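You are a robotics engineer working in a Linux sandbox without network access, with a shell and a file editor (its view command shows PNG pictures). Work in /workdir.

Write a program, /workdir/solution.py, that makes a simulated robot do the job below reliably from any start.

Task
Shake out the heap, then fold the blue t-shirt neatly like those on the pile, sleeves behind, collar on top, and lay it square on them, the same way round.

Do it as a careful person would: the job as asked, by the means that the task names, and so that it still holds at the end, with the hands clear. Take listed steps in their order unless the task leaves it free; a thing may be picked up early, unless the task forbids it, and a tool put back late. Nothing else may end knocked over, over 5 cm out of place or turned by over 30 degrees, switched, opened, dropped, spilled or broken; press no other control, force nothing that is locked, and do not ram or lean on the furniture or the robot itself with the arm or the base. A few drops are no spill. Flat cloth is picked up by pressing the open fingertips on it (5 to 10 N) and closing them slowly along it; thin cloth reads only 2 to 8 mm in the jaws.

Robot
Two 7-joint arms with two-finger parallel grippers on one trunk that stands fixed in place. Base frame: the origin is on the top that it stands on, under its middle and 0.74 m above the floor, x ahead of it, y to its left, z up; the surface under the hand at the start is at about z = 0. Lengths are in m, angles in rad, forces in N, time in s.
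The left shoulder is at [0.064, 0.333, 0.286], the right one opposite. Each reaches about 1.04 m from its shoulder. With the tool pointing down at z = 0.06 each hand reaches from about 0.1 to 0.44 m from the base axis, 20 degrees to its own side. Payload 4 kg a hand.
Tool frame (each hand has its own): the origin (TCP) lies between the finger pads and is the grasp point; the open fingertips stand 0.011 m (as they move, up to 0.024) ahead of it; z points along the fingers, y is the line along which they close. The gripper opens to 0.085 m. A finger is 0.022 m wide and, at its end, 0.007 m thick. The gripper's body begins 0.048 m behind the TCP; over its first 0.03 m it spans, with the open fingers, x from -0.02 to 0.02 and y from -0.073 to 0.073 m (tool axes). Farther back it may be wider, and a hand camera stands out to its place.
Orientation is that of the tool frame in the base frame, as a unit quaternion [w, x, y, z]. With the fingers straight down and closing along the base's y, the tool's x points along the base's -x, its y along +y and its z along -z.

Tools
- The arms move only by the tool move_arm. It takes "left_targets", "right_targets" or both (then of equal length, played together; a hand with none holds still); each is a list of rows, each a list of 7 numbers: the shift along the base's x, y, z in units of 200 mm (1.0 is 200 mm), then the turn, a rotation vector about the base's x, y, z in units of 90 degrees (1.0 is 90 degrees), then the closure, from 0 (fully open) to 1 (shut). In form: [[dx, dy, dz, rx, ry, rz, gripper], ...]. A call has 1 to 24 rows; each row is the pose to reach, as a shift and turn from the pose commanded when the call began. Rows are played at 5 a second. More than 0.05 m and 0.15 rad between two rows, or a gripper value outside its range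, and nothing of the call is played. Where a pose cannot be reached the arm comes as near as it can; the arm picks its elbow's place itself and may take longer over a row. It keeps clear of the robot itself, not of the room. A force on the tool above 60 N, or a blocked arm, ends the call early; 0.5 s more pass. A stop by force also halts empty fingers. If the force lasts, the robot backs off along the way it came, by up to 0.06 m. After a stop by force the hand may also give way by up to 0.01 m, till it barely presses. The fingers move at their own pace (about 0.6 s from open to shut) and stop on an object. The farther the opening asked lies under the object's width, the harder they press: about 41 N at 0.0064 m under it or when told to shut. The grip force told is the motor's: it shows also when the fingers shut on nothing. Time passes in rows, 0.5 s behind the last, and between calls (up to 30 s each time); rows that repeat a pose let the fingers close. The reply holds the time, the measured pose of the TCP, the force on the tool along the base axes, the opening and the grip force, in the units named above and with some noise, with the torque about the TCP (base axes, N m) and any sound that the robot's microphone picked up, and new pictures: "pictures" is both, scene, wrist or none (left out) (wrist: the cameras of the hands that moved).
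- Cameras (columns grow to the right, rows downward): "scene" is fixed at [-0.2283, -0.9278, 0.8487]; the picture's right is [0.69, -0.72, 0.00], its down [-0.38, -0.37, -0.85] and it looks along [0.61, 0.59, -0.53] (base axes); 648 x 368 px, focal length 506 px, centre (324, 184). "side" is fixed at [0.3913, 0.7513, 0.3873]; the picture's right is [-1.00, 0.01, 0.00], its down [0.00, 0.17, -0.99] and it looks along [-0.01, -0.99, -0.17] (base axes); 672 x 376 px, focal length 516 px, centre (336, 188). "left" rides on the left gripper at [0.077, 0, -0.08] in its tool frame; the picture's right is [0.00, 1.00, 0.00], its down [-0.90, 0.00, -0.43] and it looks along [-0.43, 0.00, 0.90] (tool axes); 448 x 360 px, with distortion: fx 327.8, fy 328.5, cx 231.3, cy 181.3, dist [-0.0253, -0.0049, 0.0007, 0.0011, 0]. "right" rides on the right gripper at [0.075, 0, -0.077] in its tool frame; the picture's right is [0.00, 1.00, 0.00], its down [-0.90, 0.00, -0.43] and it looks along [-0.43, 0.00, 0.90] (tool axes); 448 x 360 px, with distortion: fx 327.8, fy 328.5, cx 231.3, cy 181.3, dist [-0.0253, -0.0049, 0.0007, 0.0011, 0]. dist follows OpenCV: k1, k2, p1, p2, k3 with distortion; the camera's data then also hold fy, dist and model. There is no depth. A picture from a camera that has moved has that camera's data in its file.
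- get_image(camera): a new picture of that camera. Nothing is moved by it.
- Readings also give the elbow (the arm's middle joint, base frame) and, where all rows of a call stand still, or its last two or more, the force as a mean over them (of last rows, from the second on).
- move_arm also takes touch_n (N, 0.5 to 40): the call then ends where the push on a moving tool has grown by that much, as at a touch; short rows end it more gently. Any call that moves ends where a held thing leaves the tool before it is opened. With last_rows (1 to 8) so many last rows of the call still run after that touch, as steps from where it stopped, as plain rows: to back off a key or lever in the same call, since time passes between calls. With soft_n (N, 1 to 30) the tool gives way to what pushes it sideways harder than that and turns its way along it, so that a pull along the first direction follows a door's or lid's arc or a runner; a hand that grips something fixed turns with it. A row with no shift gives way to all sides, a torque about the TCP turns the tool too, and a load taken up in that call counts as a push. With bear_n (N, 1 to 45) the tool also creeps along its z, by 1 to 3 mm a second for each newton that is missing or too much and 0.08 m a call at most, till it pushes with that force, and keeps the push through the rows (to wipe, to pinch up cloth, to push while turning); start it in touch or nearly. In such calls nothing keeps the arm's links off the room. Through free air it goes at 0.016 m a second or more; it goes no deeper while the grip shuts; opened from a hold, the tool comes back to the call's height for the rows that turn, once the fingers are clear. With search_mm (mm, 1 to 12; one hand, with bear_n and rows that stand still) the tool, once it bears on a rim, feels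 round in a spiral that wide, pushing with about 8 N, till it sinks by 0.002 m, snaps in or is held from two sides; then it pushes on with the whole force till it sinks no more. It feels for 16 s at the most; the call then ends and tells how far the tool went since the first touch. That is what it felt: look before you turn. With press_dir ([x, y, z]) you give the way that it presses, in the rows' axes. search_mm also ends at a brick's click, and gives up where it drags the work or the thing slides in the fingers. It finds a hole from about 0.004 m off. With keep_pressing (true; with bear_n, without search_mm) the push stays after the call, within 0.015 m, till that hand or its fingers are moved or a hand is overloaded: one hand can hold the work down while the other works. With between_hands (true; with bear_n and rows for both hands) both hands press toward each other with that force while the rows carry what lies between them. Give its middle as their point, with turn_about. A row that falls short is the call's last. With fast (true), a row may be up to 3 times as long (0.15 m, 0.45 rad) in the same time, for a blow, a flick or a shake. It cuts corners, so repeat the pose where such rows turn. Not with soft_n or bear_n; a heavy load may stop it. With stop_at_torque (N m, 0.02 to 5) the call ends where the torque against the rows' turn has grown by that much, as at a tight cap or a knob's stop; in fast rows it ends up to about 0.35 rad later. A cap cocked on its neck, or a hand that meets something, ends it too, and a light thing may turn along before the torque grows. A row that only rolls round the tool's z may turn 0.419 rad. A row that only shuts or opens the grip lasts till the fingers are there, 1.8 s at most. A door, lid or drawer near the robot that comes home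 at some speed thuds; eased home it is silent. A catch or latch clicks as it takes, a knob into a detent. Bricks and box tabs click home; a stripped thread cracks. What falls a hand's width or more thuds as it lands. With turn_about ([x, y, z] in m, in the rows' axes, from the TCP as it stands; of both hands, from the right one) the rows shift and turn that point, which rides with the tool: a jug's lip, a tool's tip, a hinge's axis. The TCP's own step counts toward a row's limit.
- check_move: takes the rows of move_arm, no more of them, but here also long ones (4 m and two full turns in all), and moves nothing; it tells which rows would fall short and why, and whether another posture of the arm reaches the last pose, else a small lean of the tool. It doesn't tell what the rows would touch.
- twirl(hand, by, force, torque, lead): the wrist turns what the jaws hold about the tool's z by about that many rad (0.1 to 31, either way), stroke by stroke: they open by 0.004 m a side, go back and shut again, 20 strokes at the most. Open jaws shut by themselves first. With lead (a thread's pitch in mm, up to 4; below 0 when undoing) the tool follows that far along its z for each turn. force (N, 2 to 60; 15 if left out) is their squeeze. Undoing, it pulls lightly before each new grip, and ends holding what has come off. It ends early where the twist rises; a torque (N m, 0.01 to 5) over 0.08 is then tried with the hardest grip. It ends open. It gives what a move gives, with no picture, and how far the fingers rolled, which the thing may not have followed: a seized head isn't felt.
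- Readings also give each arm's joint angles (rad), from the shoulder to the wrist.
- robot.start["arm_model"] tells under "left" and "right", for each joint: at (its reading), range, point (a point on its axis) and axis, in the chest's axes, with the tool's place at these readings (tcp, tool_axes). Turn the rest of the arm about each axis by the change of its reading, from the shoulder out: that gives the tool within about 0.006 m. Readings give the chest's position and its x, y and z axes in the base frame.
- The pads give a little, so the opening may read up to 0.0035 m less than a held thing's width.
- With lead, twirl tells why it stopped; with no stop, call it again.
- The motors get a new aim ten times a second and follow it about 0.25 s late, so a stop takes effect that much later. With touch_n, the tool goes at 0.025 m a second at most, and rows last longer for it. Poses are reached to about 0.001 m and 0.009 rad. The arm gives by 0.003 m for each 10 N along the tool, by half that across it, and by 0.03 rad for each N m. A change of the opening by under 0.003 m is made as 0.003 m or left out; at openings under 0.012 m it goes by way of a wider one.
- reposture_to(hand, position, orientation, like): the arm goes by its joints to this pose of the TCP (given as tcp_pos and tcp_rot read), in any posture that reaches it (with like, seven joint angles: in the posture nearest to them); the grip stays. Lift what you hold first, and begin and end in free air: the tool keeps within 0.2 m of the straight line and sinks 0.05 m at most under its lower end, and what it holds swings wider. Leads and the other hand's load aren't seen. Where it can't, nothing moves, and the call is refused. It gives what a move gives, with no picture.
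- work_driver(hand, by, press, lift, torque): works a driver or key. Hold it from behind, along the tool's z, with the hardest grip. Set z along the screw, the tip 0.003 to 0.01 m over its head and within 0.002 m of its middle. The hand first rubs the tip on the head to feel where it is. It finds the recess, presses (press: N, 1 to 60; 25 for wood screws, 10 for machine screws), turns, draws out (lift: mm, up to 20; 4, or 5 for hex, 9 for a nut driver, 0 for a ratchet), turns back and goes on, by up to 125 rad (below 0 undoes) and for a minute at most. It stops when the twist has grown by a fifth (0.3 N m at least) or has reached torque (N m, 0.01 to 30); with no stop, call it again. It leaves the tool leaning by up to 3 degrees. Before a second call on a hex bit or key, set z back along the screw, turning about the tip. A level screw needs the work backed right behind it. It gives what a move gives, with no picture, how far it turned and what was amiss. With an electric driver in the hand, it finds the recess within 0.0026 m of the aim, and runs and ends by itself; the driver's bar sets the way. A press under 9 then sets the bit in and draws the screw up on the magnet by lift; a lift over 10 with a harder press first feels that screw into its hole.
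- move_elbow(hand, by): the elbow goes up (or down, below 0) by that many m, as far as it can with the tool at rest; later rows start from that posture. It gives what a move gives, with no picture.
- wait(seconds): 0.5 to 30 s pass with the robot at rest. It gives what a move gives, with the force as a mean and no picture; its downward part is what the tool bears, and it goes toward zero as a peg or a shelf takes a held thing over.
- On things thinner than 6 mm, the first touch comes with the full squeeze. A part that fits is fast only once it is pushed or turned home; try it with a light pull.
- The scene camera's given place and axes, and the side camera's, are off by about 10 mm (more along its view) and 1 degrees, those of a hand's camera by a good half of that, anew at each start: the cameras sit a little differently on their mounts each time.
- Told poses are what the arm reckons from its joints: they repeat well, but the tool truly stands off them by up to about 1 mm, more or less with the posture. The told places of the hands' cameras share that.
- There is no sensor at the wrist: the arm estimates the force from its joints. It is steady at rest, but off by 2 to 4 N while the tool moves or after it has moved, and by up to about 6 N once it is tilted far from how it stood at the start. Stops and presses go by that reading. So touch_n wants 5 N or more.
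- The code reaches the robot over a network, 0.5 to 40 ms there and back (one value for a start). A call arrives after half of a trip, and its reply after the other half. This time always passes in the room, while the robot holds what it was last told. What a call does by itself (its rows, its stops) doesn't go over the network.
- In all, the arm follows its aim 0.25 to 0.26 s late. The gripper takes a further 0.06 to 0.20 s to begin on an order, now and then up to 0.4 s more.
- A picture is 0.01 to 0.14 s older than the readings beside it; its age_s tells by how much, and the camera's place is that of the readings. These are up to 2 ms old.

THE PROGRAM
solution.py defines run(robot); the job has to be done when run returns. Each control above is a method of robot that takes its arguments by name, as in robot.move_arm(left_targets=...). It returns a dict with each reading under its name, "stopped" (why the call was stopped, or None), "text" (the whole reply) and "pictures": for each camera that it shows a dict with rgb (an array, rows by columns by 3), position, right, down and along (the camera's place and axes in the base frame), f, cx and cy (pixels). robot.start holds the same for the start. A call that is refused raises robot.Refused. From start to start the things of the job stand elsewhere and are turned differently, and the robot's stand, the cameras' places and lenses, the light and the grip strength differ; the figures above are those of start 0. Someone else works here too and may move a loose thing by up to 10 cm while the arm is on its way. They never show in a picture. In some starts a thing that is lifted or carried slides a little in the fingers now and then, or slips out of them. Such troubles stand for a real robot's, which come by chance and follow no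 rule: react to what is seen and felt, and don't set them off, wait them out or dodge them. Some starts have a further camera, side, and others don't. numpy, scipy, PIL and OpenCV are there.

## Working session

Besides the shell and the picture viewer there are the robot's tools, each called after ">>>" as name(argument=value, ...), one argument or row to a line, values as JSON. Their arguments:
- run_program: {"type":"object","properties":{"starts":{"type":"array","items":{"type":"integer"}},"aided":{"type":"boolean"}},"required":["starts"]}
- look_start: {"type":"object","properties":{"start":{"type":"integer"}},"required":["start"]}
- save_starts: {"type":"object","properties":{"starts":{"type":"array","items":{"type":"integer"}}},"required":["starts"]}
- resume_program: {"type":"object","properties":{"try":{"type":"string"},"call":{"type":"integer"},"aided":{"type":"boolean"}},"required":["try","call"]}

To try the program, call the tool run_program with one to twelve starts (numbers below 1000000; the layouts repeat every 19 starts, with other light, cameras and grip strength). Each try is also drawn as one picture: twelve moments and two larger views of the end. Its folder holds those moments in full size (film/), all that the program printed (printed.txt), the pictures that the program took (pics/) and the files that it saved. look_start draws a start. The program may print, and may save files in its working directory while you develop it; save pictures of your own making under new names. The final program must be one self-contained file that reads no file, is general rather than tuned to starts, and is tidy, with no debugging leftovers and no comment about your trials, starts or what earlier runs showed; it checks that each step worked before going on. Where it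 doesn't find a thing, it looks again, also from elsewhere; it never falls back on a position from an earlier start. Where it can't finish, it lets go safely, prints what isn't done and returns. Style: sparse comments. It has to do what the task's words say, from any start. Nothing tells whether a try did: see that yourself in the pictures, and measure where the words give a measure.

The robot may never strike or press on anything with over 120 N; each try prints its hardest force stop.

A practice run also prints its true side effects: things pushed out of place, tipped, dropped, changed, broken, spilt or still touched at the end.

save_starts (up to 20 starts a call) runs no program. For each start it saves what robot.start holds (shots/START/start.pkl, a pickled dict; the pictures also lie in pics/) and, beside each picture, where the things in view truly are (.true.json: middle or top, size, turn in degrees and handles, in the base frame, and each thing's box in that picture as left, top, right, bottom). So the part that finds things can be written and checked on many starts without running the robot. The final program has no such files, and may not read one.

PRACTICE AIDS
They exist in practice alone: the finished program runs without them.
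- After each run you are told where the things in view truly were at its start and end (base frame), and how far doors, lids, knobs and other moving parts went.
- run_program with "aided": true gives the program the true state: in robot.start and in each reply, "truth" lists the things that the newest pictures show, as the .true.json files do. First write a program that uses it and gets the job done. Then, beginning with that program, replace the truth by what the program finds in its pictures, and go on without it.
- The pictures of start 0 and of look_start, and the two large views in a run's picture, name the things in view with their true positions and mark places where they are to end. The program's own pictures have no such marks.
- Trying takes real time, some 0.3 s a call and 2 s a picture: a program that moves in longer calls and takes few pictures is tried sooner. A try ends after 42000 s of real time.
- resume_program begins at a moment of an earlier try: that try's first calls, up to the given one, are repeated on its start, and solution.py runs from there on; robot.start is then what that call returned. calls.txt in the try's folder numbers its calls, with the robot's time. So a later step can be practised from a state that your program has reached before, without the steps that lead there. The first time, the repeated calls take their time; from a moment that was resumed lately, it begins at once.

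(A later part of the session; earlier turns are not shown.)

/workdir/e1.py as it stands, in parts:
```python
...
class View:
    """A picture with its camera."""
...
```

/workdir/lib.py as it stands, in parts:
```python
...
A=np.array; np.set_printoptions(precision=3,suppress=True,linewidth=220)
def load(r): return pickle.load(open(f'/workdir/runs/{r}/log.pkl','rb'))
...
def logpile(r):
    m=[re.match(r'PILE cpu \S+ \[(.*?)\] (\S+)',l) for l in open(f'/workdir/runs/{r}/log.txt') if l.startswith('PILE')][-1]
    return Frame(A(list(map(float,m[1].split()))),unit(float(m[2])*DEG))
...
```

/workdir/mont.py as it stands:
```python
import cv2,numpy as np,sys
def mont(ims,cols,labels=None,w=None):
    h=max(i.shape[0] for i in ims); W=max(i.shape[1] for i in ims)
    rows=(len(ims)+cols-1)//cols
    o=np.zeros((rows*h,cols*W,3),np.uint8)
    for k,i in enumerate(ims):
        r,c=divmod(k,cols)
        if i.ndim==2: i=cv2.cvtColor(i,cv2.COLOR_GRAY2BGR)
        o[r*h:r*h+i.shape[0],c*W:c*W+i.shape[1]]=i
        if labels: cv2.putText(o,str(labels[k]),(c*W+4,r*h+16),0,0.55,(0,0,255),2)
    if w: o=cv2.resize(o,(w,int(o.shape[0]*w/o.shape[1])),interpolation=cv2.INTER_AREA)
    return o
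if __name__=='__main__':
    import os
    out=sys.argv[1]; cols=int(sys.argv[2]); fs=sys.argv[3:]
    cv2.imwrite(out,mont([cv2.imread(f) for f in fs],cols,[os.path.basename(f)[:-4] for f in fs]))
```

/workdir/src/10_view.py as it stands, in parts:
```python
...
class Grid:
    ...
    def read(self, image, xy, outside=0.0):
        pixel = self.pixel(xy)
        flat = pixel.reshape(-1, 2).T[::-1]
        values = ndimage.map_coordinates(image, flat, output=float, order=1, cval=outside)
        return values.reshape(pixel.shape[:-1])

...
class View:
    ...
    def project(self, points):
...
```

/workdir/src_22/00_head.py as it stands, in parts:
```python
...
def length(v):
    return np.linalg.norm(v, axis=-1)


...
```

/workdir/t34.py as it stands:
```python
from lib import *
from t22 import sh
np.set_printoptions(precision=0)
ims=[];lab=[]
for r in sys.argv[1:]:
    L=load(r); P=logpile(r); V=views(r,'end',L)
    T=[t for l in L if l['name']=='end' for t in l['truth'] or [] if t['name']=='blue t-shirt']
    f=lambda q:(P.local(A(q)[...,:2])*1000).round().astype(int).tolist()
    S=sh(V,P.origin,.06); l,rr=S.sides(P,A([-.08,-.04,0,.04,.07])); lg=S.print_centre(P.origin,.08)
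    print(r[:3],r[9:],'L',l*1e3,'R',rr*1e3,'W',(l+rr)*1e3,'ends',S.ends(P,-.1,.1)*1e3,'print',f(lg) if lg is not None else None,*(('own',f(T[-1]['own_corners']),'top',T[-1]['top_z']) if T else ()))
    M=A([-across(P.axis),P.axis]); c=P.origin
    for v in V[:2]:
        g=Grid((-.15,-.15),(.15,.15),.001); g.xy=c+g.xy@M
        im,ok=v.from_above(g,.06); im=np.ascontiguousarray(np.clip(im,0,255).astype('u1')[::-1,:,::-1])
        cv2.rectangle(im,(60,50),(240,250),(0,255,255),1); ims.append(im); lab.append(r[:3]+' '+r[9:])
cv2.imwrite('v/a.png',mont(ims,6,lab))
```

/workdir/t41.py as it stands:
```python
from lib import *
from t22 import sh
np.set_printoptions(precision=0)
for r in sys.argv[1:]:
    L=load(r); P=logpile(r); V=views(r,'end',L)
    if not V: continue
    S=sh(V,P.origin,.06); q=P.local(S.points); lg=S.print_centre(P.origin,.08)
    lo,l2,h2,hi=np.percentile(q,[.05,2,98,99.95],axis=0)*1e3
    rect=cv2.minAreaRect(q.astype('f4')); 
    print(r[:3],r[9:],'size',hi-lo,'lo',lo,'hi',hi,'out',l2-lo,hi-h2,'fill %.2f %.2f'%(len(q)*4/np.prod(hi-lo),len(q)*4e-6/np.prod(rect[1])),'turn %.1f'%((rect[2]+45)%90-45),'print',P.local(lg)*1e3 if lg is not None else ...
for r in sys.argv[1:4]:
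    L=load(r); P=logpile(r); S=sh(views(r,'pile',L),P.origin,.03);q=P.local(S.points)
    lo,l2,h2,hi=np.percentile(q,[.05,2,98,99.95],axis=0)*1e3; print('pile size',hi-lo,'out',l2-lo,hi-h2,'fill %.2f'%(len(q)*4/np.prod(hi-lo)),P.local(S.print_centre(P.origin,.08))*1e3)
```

View /workdir/v/a.png

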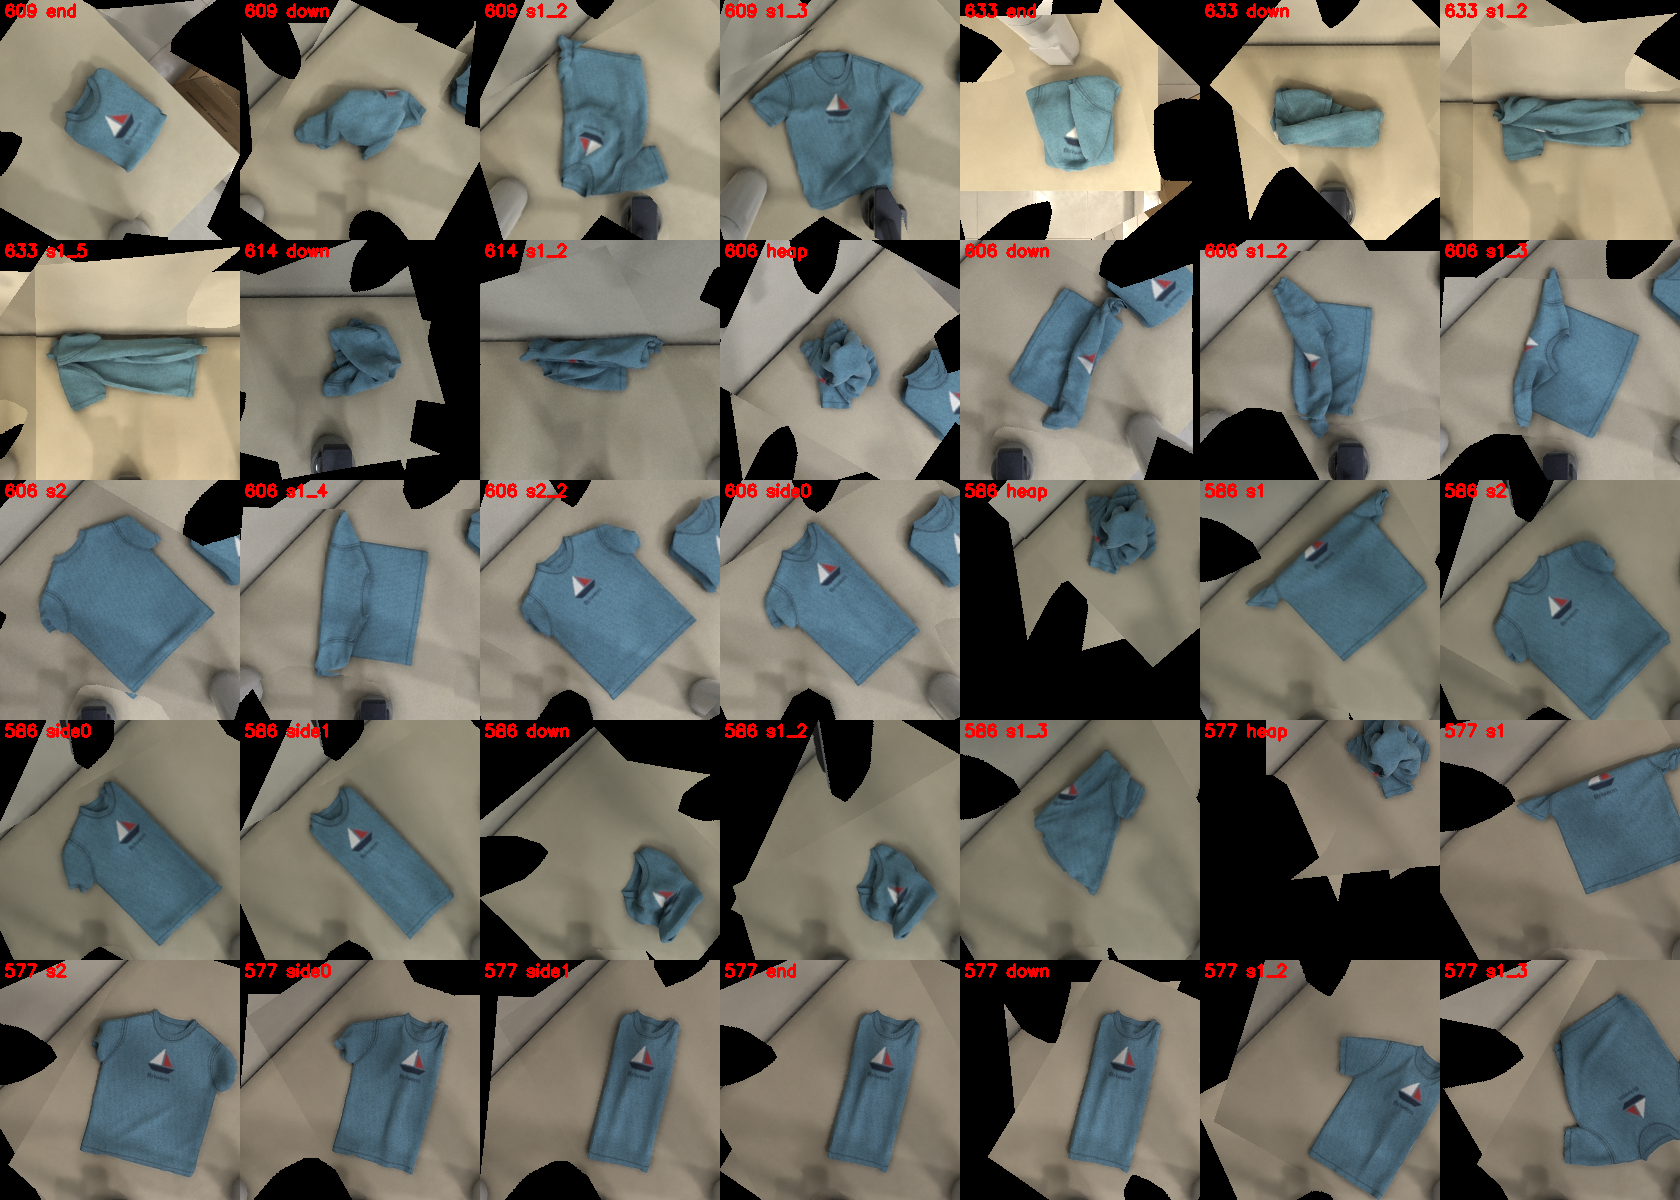

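```bash
cd /workdir; python3 t41.py 021_start589 019_start589 018_start589 $(ls runs | grep ^015) 2>&1 | head -20; python3 t34.py 021_start589 019_start589 018_start589 022_start633 022_start626 022_start608; diff <(sed -n '/^def lone_track/,/^# ---/p' runs/021_start589/solution.py) <(sed -n '/^def lone_track/,/^# ---/p' src/40_tracks.py); grep -n "lone\|posture" runs/021_start589/solution.py | tail -12
```

```text
021 589 size [167. 212.] lo [ -86. -106.] hi [ 81. 106.] out [ 7. 10.] [ 5. 11.] fill 0.89 0.91 turn 5.0 print [-5. -7.]
019 589 size [170. 204.] lo [ -83. -104.] hi [ 87. 100.] out [6. 6.] [ 8. 10.] fill 0.91 0.89 turn -0.2 print [  2. -10.]
018 589 size [182. 208.] lo [ -82. -107.] hi [100. 101.] out [6. 6.] [10. 11.] fill 0.88 0.87 turn -2.5 print [ 4. -9.]
015 589 size [185. 207.] lo [ -81. -105.] hi [104. 102.] out [6. 7.] [12.  9.] fill 0.88 0.86 turn -1.3 print [ 7. -5.]
015 590 size [177. 203.] lo [ -91. -100.] hi [ 86. 103.] out [8. 5.] [ 9. 10.] fill 0.90 0.89 turn -0.1 print [-7. -7.]
015 592 size [192. 197.] lo [ -99. -102.] hi [93. 95.] out [11.  6.] [ 9. 11.] fill 0.87 0.86 turn 0.2 print [  1. -12.]
015 593 size [182. 194.] lo [ -87. -102.] hi [95. 92.] out [6. 7.] [10. 11.] fill 0.89 0.88 turn -3.0 print [ -2. -14.]
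015 596 size [194. 194.] lo [ -93. -102.] hi [101.  92.] out [8. 6.] [11. 10.] fill 0.87 0.86 turn 0.3 print [ -1. -18.]
015 597 size [178. 198.] lo [ -83. -102.] hi [95. 95.] out [5. 6.] [11. 12.] fill 0.89 0.89 turn -3.1 print [  6. -15.]
015 598 size [184. 196.] lo [ -96. -100.] hi [88. 97.] out [9. 5.] [ 9. 10.] fill 0.89 0.88 turn -2.3 print [-3. -9.]
015 601 size [175. 198.] lo [-87. -97.] hi [ 89. 101.] out [8. 5.] [ 8. 10.] fill 0.90 0.89 turn -1.5 print [-1. -6.]
015 604 size [192. 206.] lo [ -86. -103.] hi [106. 103.] out [7. 6.] [11. 10.] fill 0.88 0.86 turn 1.1 print [-0. -4.]
015 605 size [174. 195.] lo [-92. -96.] hi [81. 98.] out [9. 5.] [6. 9.] fill 0.91 0.90 turn -0.2 print [-6. -6.]
015 606 size [177. 199.] lo [-85. -99.] hi [ 92. 101.] out [6. 7.] [ 9. 10.] fill 0.90 0.88 turn -3.8 print [ 3. -3.]
015 607 size [202. 201.] lo [ -91. -105.] hi [111.  96.] out [10.  7.] [13. 13.] fill 0.82 0.83 turn -7.2 print [  4. -20.]
Traceback (most recent call last):
  File "/workdir/t41.py", line 12, in <module>
    L=load(r); P=logpile(r); S=sh(views(r,'pile',L),P.origin,.03);q=P.local(S.points)
                               ~~^^^^^^^^^^^^^^^^^^^^^^^^^^^^^^^^
  File "/workdir/t22.py", line 6, in sh
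021 589 L [82. 79. 78. 80. 72.] R [74. 77. 83. 85. 86.] W [155. 155. 160. 166. 159.] ends [-103.  104.] print [-5, -7] own [[25, 50], [-13, 35], [8, 34], [19, 30]] top 0.084
019 589 L [76. 79. 85. 87. 82.] R [74. 79. 82. 84. 81.] W [149. 158. 167. 171. 164.] ends [-103.   96.] print [2, -10] own [[32, 51], [-20, 27], [0, 30], [28, 19]] top 0.086
018 589 L [ 81.  85.  94. 100.  96.] R [74. 77. 81. 83. 83.] W [155. 162. 175. 183. 179.] ends [-105.   97.] print [4, -9] own [[54, 60], [-24, 45], [-3, 43], [11, 37]] top 0.078
022 633 L [60. 65. 76. 85. 92.] R [72. 73. 77. 88. 96.] W [133. 139. 153. 173. 189.] ends [-89. 105.] print [-3, -12] own [[-24, 29], [-73, 27], [-92, 86], [49, 108]] top 0.091
022 626 L [ 76.  84.  97. 108.  88.] R [75. 77. 80. 79. 77.] W [151. 161. 177. 188. 165.] ends [-106.   90.] print [1, -16] own [[75, 63], [-28, 49], [-2, 18], [17, 32]] top 0.081
022 608 L [75. 75. 77. 80. 77.] R [76. 85. 89. 95. 97.] W [151. 160. 166. 175. 175.] ends [-100.   89.] print [-3, -13] own [[39, 65], [-43, 69], [-4, 38], [24, 28]] top 0.08
0a1,13
> def lone_track(frame, pile, top, base):
>     """The same for a single hand, which carries the strip round its arm's column."""
>     closing, high = bearing(frame.axis), top + 0.215
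>     pinch = make_poses(frame.at(0, HALFWAY), PRESSED, closing, opening=HALF_PINCH)
>     way, z = np.array([(0.17, 0.215), (0.17, 0.178), *HALF_LAY[1:]]).T
>     places = pile.at(0 * way, way + FOLD_END)
>     first, last = bearing(np.array([pinch[:2], places[0]]) - base)
>     turn, shares = last - first + wrap(bearing(pile.axis) - closing - last + first), np.arange(1, 4) / 4
>     held = np.vstack([raised(pinch, np.array([0.06, high]), 0),
>                       make_poses(base + 0.22 * unit(first + shares * (last - first)), high, closing + shares * turn),
>                       make_poses(places, top + z, closing + turn, np.outer([0, 0, 4, 9, 10], -DEG * pile.axis))])
>     return track(pinch, held, raised(held[-1], 0.002, 0.035), hover=0.12)
> 
824:    def reposture(self, hand, joints):
831:                self.reading = self.robot.reposture_to(hand=hand, position=tool_point(pose).tolist(),
1115:        self.places, self.place, self.posture, self.clutter = [], None, None, []
1204:        def lay_cost(posture):
1205:            tracks = stack_tracks(self.pile, self.pile, self.top, *posture)
1207:            return lay.cost + lay.strain + ((posture[0] - 10 * DEG) / 0.4) ** 2 + (posture[1] / 0.25) ** 2
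1209:        self.posture = min(itertools.product(np.array([10, -15, -40]) * DEG, np.array([10, 20, 30]) * DEG), key=lay_cost)
1231:        steps = [(lambda: stack_tracks(place, self.pile, self.top, *self.posture), [1, 4, 5, 6, 9, 12], HANDS[::-1]),
1440:                plan, _ = self.best_plan([stack_tracks(middle, self.pile, self.top, *self.posture)], HANDS[::-1])
1590:_wrap(Job, 'choose_places', None, lambda s, o, tok, t: log('PLACES cpu %.1f' % t, np.array(s.posture) / DEG, [('%.1f' % c, _fr(p)) for c, p in s.places[:4]]))
1620:    job = Job(spy); job.pile, job.top, job.posture = Frame(*_S['pile']), _S['top'], POST
1632:    plan, _ = job.best_plan([stack_tracks(mid, job.pile, job.top, *job.posture)], HANDS[::-1])
```

View /workdir/v/a.png

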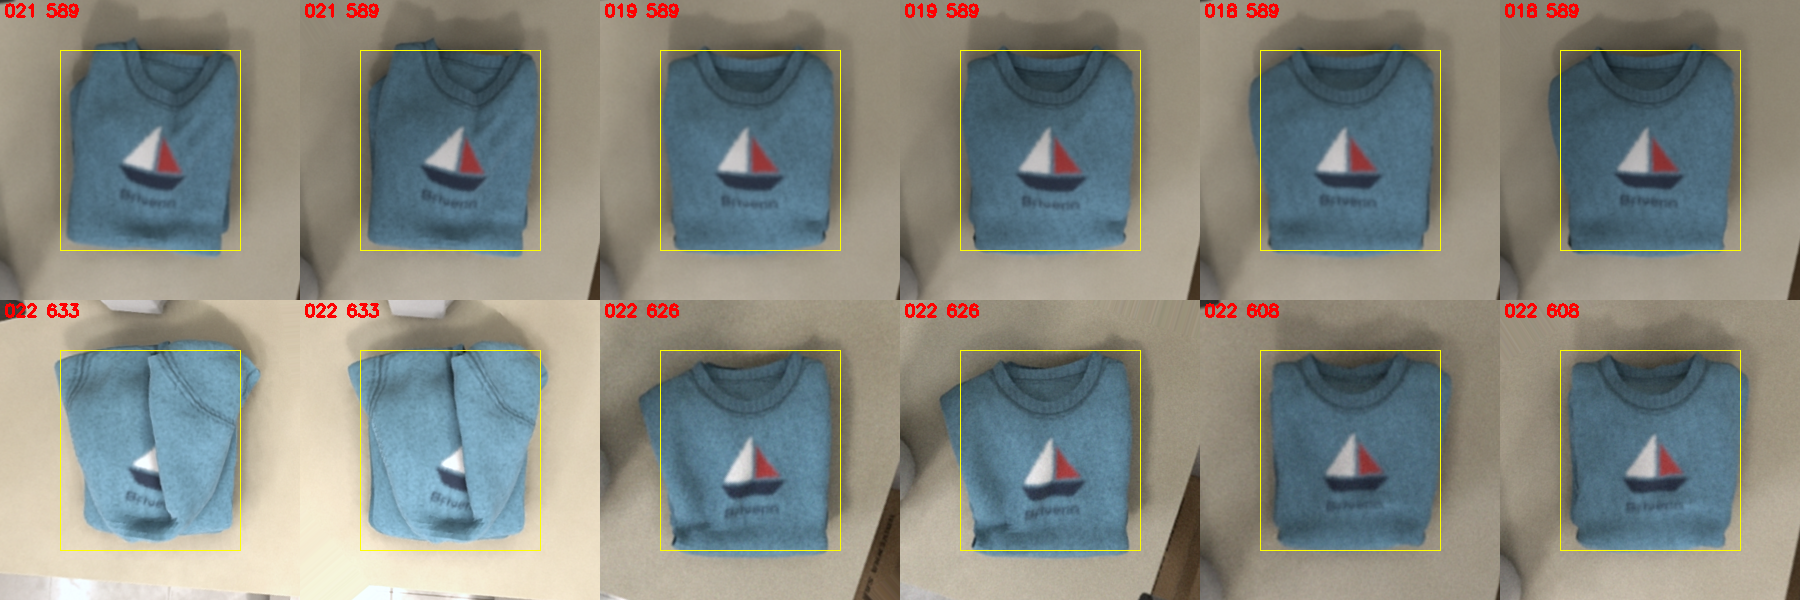

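```bash
cd /workdir; cat > t66.py <<'EOF'
exec(open('lib.py').read())
ims=[];lab=[]
for r in sys.argv[1:]:
    L=load(r); P=logpile(r)
    for l in L:
        if l['name'] in('endup','endheld') and l['cam'] in('scene','side'):
            v=View(l['pic']); c=v.project(A([*(P.origin+.08*P.axis*(l['name']=='endup')),.15 if l['name']=='endup' else .08])); d=length(v.position-A([*P.origin,.1])); h=.2*v.focal[0]/d
            M=A([[190/h,0,190-c[0]*190/h],[0,190/h,190-c[1]*190/h]]); ims.append(cv2.warpAffine(l['pic']['rgb'][...,::-1].copy(),M,(380,380),flags=cv2.INTER_CUBIC)); lab.append(r[9:]+l['name']+l['cam'])
cv2.imwrite('v/a.png',mont(ims,4,lab))
EOF
python3 t66.py 022_start626 015_start607 022_start608;  for r in 022_start626 015_start607 022_start608; do echo $r; grep PLACES runs/$r/log.txt | cut -c1-150; sed -n '/ACTION end/,$p' runs/$r/log.txt | grep -A12 "^PLAN" | cut -c1-230 | head -14; grep "^PILE" runs/$r/log.txt | tail -1; done
```

```text
022_start626
PLACES cpu 5.3 [-40.  10.] [('18.4', '[0.183 0.036] -30.0'), ('19.7', '[ 0.158 -0.06 ] 0.0'), ('19.8', '[ 0.134 -0.01 ] -15.0'), ('20.5', '[0.214 0.04
PLAN cpu 0.6 0 ('right', 'left') strain 0.1 cost 2.5
TUCK [[32, 27, 24, 23, 17], [16, 20, 21, 21, 13]] -> [[32, 40, 40, 40, 40], [16, 24, 24, 24, 24]] strain 0.1 -> 0.0
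#85 t=167.7 move_arm r16 4.9s/15 | l [ 0.301 -0.008  0.197] F[-1  1  0] w0.0399 q[ 1.3  0.4  0.9  2.  -0.9  1.1  2. ] | r [ 0.36  -0.235  0.178] F[ 0  1 -1] w0.0571 q[-2.  -0.9 -1.3  2.1 -1.   1.5 -0.5] 
#86 t=173.9 reposture r0 6.2s/18 | r [ 0.36  -0.235  0.178] F[0 1 1] w0.0571 q[ 0.1  0.2 -0.   2.2 -0.3  0.8 -1.5] 
#87 t=175.4 move_arm r4 1.5s/5 | l [ 0.374 -0.014  0.137] F[-1  1 -1] w0.0500 q[ 1.   0.7  0.7  1.8 -1.1  1.2  2.4] | r [ 0.316 -0.112  0.139] F[ 0  0 -1] w0.0520 q[ 0.6  0.2  0.   2.4 -0.5  0.3 -2.2] 
MOVED False
#90 t=178.4 reposture r0 3.0s/7 | l [ 0.374 -0.015  0.137] F[-1  1  0] w0.0500 q[ 0.5  0.6 -0.   1.8 -0.7  0.9  2.1] 
#91 t=179.7 move_arm r4 1.3s/20 | l [ 0.374 -0.015  0.027] F[-3  2 12] w0.0512 q[ 0.4  0.8 -0.1  1.9 -0.8  0.7  2.4] | r [ 0.316 -0.111  0.026] F[-1 -2 14] w0.0503 q[ 0.2  0.6 -0.5  2.5 -0.7 -0.2 -1.9] 
#92 t=181.3 move_arm r1 1.6s/63 | l [ 0.376 -0.014  0.03 ] F[-2  3 14] w0.0068 q[ 0.4  0.8 -0.1  1.9 -0.8  0.7  2.4] | r [ 0.317 -0.111  0.029] F[-2  2 13] w0.0065 q[ 0.2  0.6 -0.5  2.5 -0.7 -0.2 -1.9] 
#93 t=183.2 move_arm r6 1.9s/88 | l [ 0.376 -0.011  0.224] F[ 0  1 -2] w0.0065 q[ 0.4  0.5 -0.   1.7 -0.7  1.2  2.1] | r [ 0.314 -0.116  0.227] F[2 1 0] w0.0065 q[ 0.5 -0.1 -0.   2.3 -0.4  0.6 -2.3] 
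#94 t=186.6 move_arm r11 3.4s/134 | l [ 0.263 -0.379  0.278] F[-2  0 -1] w0.0053 q[ 1.5  0.6  0.4  1.3 -0.5  0.6  0.5] | r [ 0.292 -0.5    0.281] F[-2  1 -1] w0.0065 q[-0.2  0.3  0.8  1.8 -0.3  1.6 -0.2] 
#95 t=188.4 reposture r0 1.8s/63 | r [ 0.292 -0.501  0.281] F[-1  2 -1] w0.0065 q[-0.5  0.3  0.4  1.8 -0.3  1.5 -0.3] 
#96 t=190.2 reposture r0 1.8s/63 | r [ 0.292 -0.5    0.281] F[ 0  1 -1] w0.0065 q[-0.8  0.3  0.   1.7 -0.2  1.5 -0.4] 
PILE cpu 0.2 [ 0.149 -0.516] 18.1 0.044163278601386975 [ 0.004  0.001  0.001 -0.004  0.007  0.001]
015_start607
PLACES cpu 7.2 [-40.  10.] [('16.8', '[0.183 0.036] -30.0'), ('17.5', '[ 0.134 -0.01 ] -15.0'), ('18.3', '[ 0.158 -0.03 ] 0.0'), ('19.1', '[0.134 0.04
PLAN cpu 0.2 0 ('right', 'left') strain 0.2 cost 1.6
#99 t=203.7 move_arm r18 5.1s/13 | l [ 0.388 -0.01   0.138] F[-1  2  0] w0.0504 q[ 0.5  0.6 -0.   1.7 -0.5  0.9  2. ] | r [ 0.32  -0.118  0.139] F[1 0 2] w0.0497 q[-1.7 -1.2 -1.1  2.3 -1.3  1.7 -1.1] 
MOVED False
#102 t=210.2 reposture r0 6.5s/15 | r [ 0.32  -0.118  0.139] F[ 0 -1  0] w0.0497 q[ 0.6  0.2  0.   2.4 -0.4  0.3 -2.3] 
#103 t=211.5 move_arm r4 1.3s/17 | l [ 0.389 -0.012  0.027] F[-1  0 12] w0.0511 q[ 0.5  0.8 -0.1  1.8 -0.6  0.7  2.2] | r [ 0.321 -0.117  0.026] F[ 0  0 12] w0.0508 q[ 0.3  0.6 -0.4  2.5 -0.6 -0.2 -2.1] 
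#104 t=213.0 move_arm r1 1.5s/46 | l [ 0.39 -0.01  0.03] F[-1 -1 10] w0.0073 q[ 0.4  0.8 -0.1  1.8 -0.7  0.7  2.2] | r [ 0.322 -0.118  0.029] F[ 2  0 16] w0.0066 q[ 0.3  0.6 -0.4  2.5 -0.6 -0.2 -2.1] 
#105 t=215.4 move_arm r6 2.4s/68 | l [ 0.389 -0.01   0.227] F[ 0  3 -2] w0.0066 q[ 0.6  0.5  0.   1.6 -0.5  1.1  1.8] | r [ 0.32  -0.119  0.228] F[0 0 0] w0.0063 q[ 0.7 -0.   0.1  2.2 -0.2  0.7 -2.5] 
#106 t=219.0 move_arm r10 3.6s/81 | l [ 0.277 -0.342  0.28 ] F[-2  1 -1] w0.0063 q[ 1.3  0.7  0.3  0.9 -0.3  1.1  0.3] | r [ 0.299 -0.472  0.281] F[0 0 0] w0.0063 q[-0.   0.2  0.8  1.9 -0.3  1.4 -0.4] 
#107 t=220.8 reposture r0 1.8s/36 | r [ 0.299 -0.472  0.281] F[0 0 0] w0.0063 q[-0.3  0.1  0.5  1.9 -0.2  1.4 -0.5] 
#108 t=222.6 reposture r0 1.8s/33 | r [ 0.299 -0.472  0.281] F[0 0 0] w0.0063 q[-0.7  0.1  0.1  1.9 -0.2  1.4 -0.6] 
#109 t=223.7 move_arm r2 1.1s/23 | l [ 0.254 -0.412  0.281] F[-2  1  1] w0.0063 q[ 1.4  1.   0.3  0.5 -0.3  1.3  0. ] | r [ 0.295 -0.538  0.281] F[-1  0  0] w0.0063 q[-0.8  0.2  0.   1.7 -0.1  1.5 -0.4] 
#112 t=226.8 move_arm r9 3.1s/86 | l [ 0.077 -0.476  0.081] F[ 0  2 -2] w0.0059 q[ 1.2  1.4 -0.1  0.5 -0.7  1.2  0.4] | r [ 0.096 -0.602  0.088] F[1 0 0] w0.0059 q[-1.4  0.5  0.2  2.2 -0.3  0.8  0.6] 
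#115 t=228.5 move_arm r3 1.7s/37 | l [ 0.076 -0.476  0.097] F[-2 -1  0] w0.0353 q[ 1.2  1.4 -0.1  0.5 -0.7  1.2  0.4] | r [ 0.096 -0.601  0.093] F[0 1 0] w0.0353 q[-1.4  0.4  0.2  2.2 -0.3  0.8  0.6] 
PILE cpu 0.7 [ 0.152 -0.517] 18.3 0.04281009634993081 [-0.002  0.     0.     0.001 -0.001 -0.   ]
022_start608
PLACES cpu 5.2 [-15.  10.] [('12.6', '[ 0.183 -0.036] 30.0'), ('13.5', '[0.134 0.04 ] 15.0'), ('13.6', '[ 0.134 -0.01 ] -15.0'), ('13.6', '[0.183 0.03
PLAN cpu 0.5 0 ('right', 'left') strain 0.1 cost 2.4
TUCK [[19, 23, 26, 25, 17], [30, 25, 19, 20, 14]] -> [[19, 27, 27, 27, 27], [30, 38, 38, 38, 38]] strain 0.1 -> 0.0
#83 t=166.8 move_arm r13 4.0s/13 | l [0.325 0.103 0.138] F[0 2 0] w0.0504 q[ 0.7  0.2  0.2  2.4 -0.8  0.3  1.3] | r [0.38  0.004 0.137] F[-1 -3  1] w0.0504 q[ 0.3  0.6 -0.2  1.8 -0.5  0.8 -1.2] 
MOVED False
#86 t=168.8 reposture r0 2.0s/5 | l [0.325 0.103 0.138] F[ 0 -1 -2] w0.0504 q[ 0.4  0.2 -0.1  2.4 -0.5  0.3  1. ] 
#87 t=170.8 move_arm r4 2.0s/45 | l [0.325 0.102 0.026] F[ 0  1 12] w0.0524 q[ 0.2  0.7 -0.5  2.5 -0.6 -0.3  1.2] | r [0.381 0.005 0.026] F[-2 -5 13] w0.0512 q[ 0.3  0.8 -0.3  1.9 -0.6  0.6 -1. ] 
#88 t=172.4 move_arm r1 1.6s/64 | l [0.326 0.102 0.03 ] F[ 0 -1 13] w0.0076 q[ 0.2  0.7 -0.5  2.5 -0.6 -0.2  1.2] | r [0.382 0.004 0.03 ] F[-2 -2 12] w0.0060 q[ 0.3  0.8 -0.3  1.9 -0.6  0.6 -1. ] 
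#89 t=174.3 move_arm r6 1.9s/77 | l [0.323 0.106 0.227] F[ 0  1 -1] w0.0071 q[ 0.1 -0.  -0.3  2.3 -0.5  0.5  1. ] | r [0.382 0.001 0.224] F[ 1 -3 -2] w0.0056 q[ 0.2  0.5 -0.3  1.7 -0.6  1.1 -1.2] 
#90 t=177.6 move_arm r12 3.3s/135 | l [ 0.376 -0.402  0.277] F[-2  2 -2] w0.0071 q[ 1.1  1.  -0.3  0.5  0.2  1.2  0.1] | r [ 0.402 -0.525  0.275] F[ 0 -3 -1] w0.0056 q[-0.7  0.6  0.1  1.3 -0.4  1.8 -0.5] 
#93 t=180.5 move_arm r8 2.9s/135 | l [ 0.182 -0.443  0.084] F[ 1  0 -3] w0.0069 q[ 1.1  1.1 -0.4  1.   0.1  0.7  0.1] | r [ 0.198 -0.568  0.082] F[-1 -3 -1] w0.0056 q[-1.2  0.8  0.2  1.9 -0.3  1.2  0.2] 
#96 t=183.5 move_arm r3 3.0s/114 | l [ 0.181 -0.442  0.094] F[1 1 0] w0.0349 q[ 1.1  1.1 -0.4  1.   0.1  0.7  0.1] | r [ 0.196 -0.567  0.091] F[ 1 -4 -1] w0.0349 q[-1.2  0.7  0.2  1.9 -0.3  1.2  0.2] 
#97 t=184.6 move_arm r2 1.1s/28 | l [ 0.182 -0.443  0.164] F[ 0  2 -1] w0.0349 q[ 1.1  1.  -0.4  0.9  0.1  0.8  0.1] | r [ 0.196 -0.567  0.163] F[ 0 -5 -3] w0.0349 q[-1.2  0.6  0.2  1.8 -0.3  1.4  0.1] 
#98 t=190.4 move_arm r22 5.8s/19 | l [0.379 0.369 0.434] F[ 0  2 -1] w0.0000 q[-0.1  0.   0.1  1.4 -0.   1.7  0. ] | r [ 0.255 -0.461  0.391] F[0 0 2] w0.0853 q[-0.8 -0.4 -0.3  1.9  0.1  1.4 -0.8] 
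PILE cpu 0.2 [ 0.262 -0.488] 11.8 0.04127825289937114 [-0.003  0.001 -0.01   0.006 -0.002 -0.001]
```

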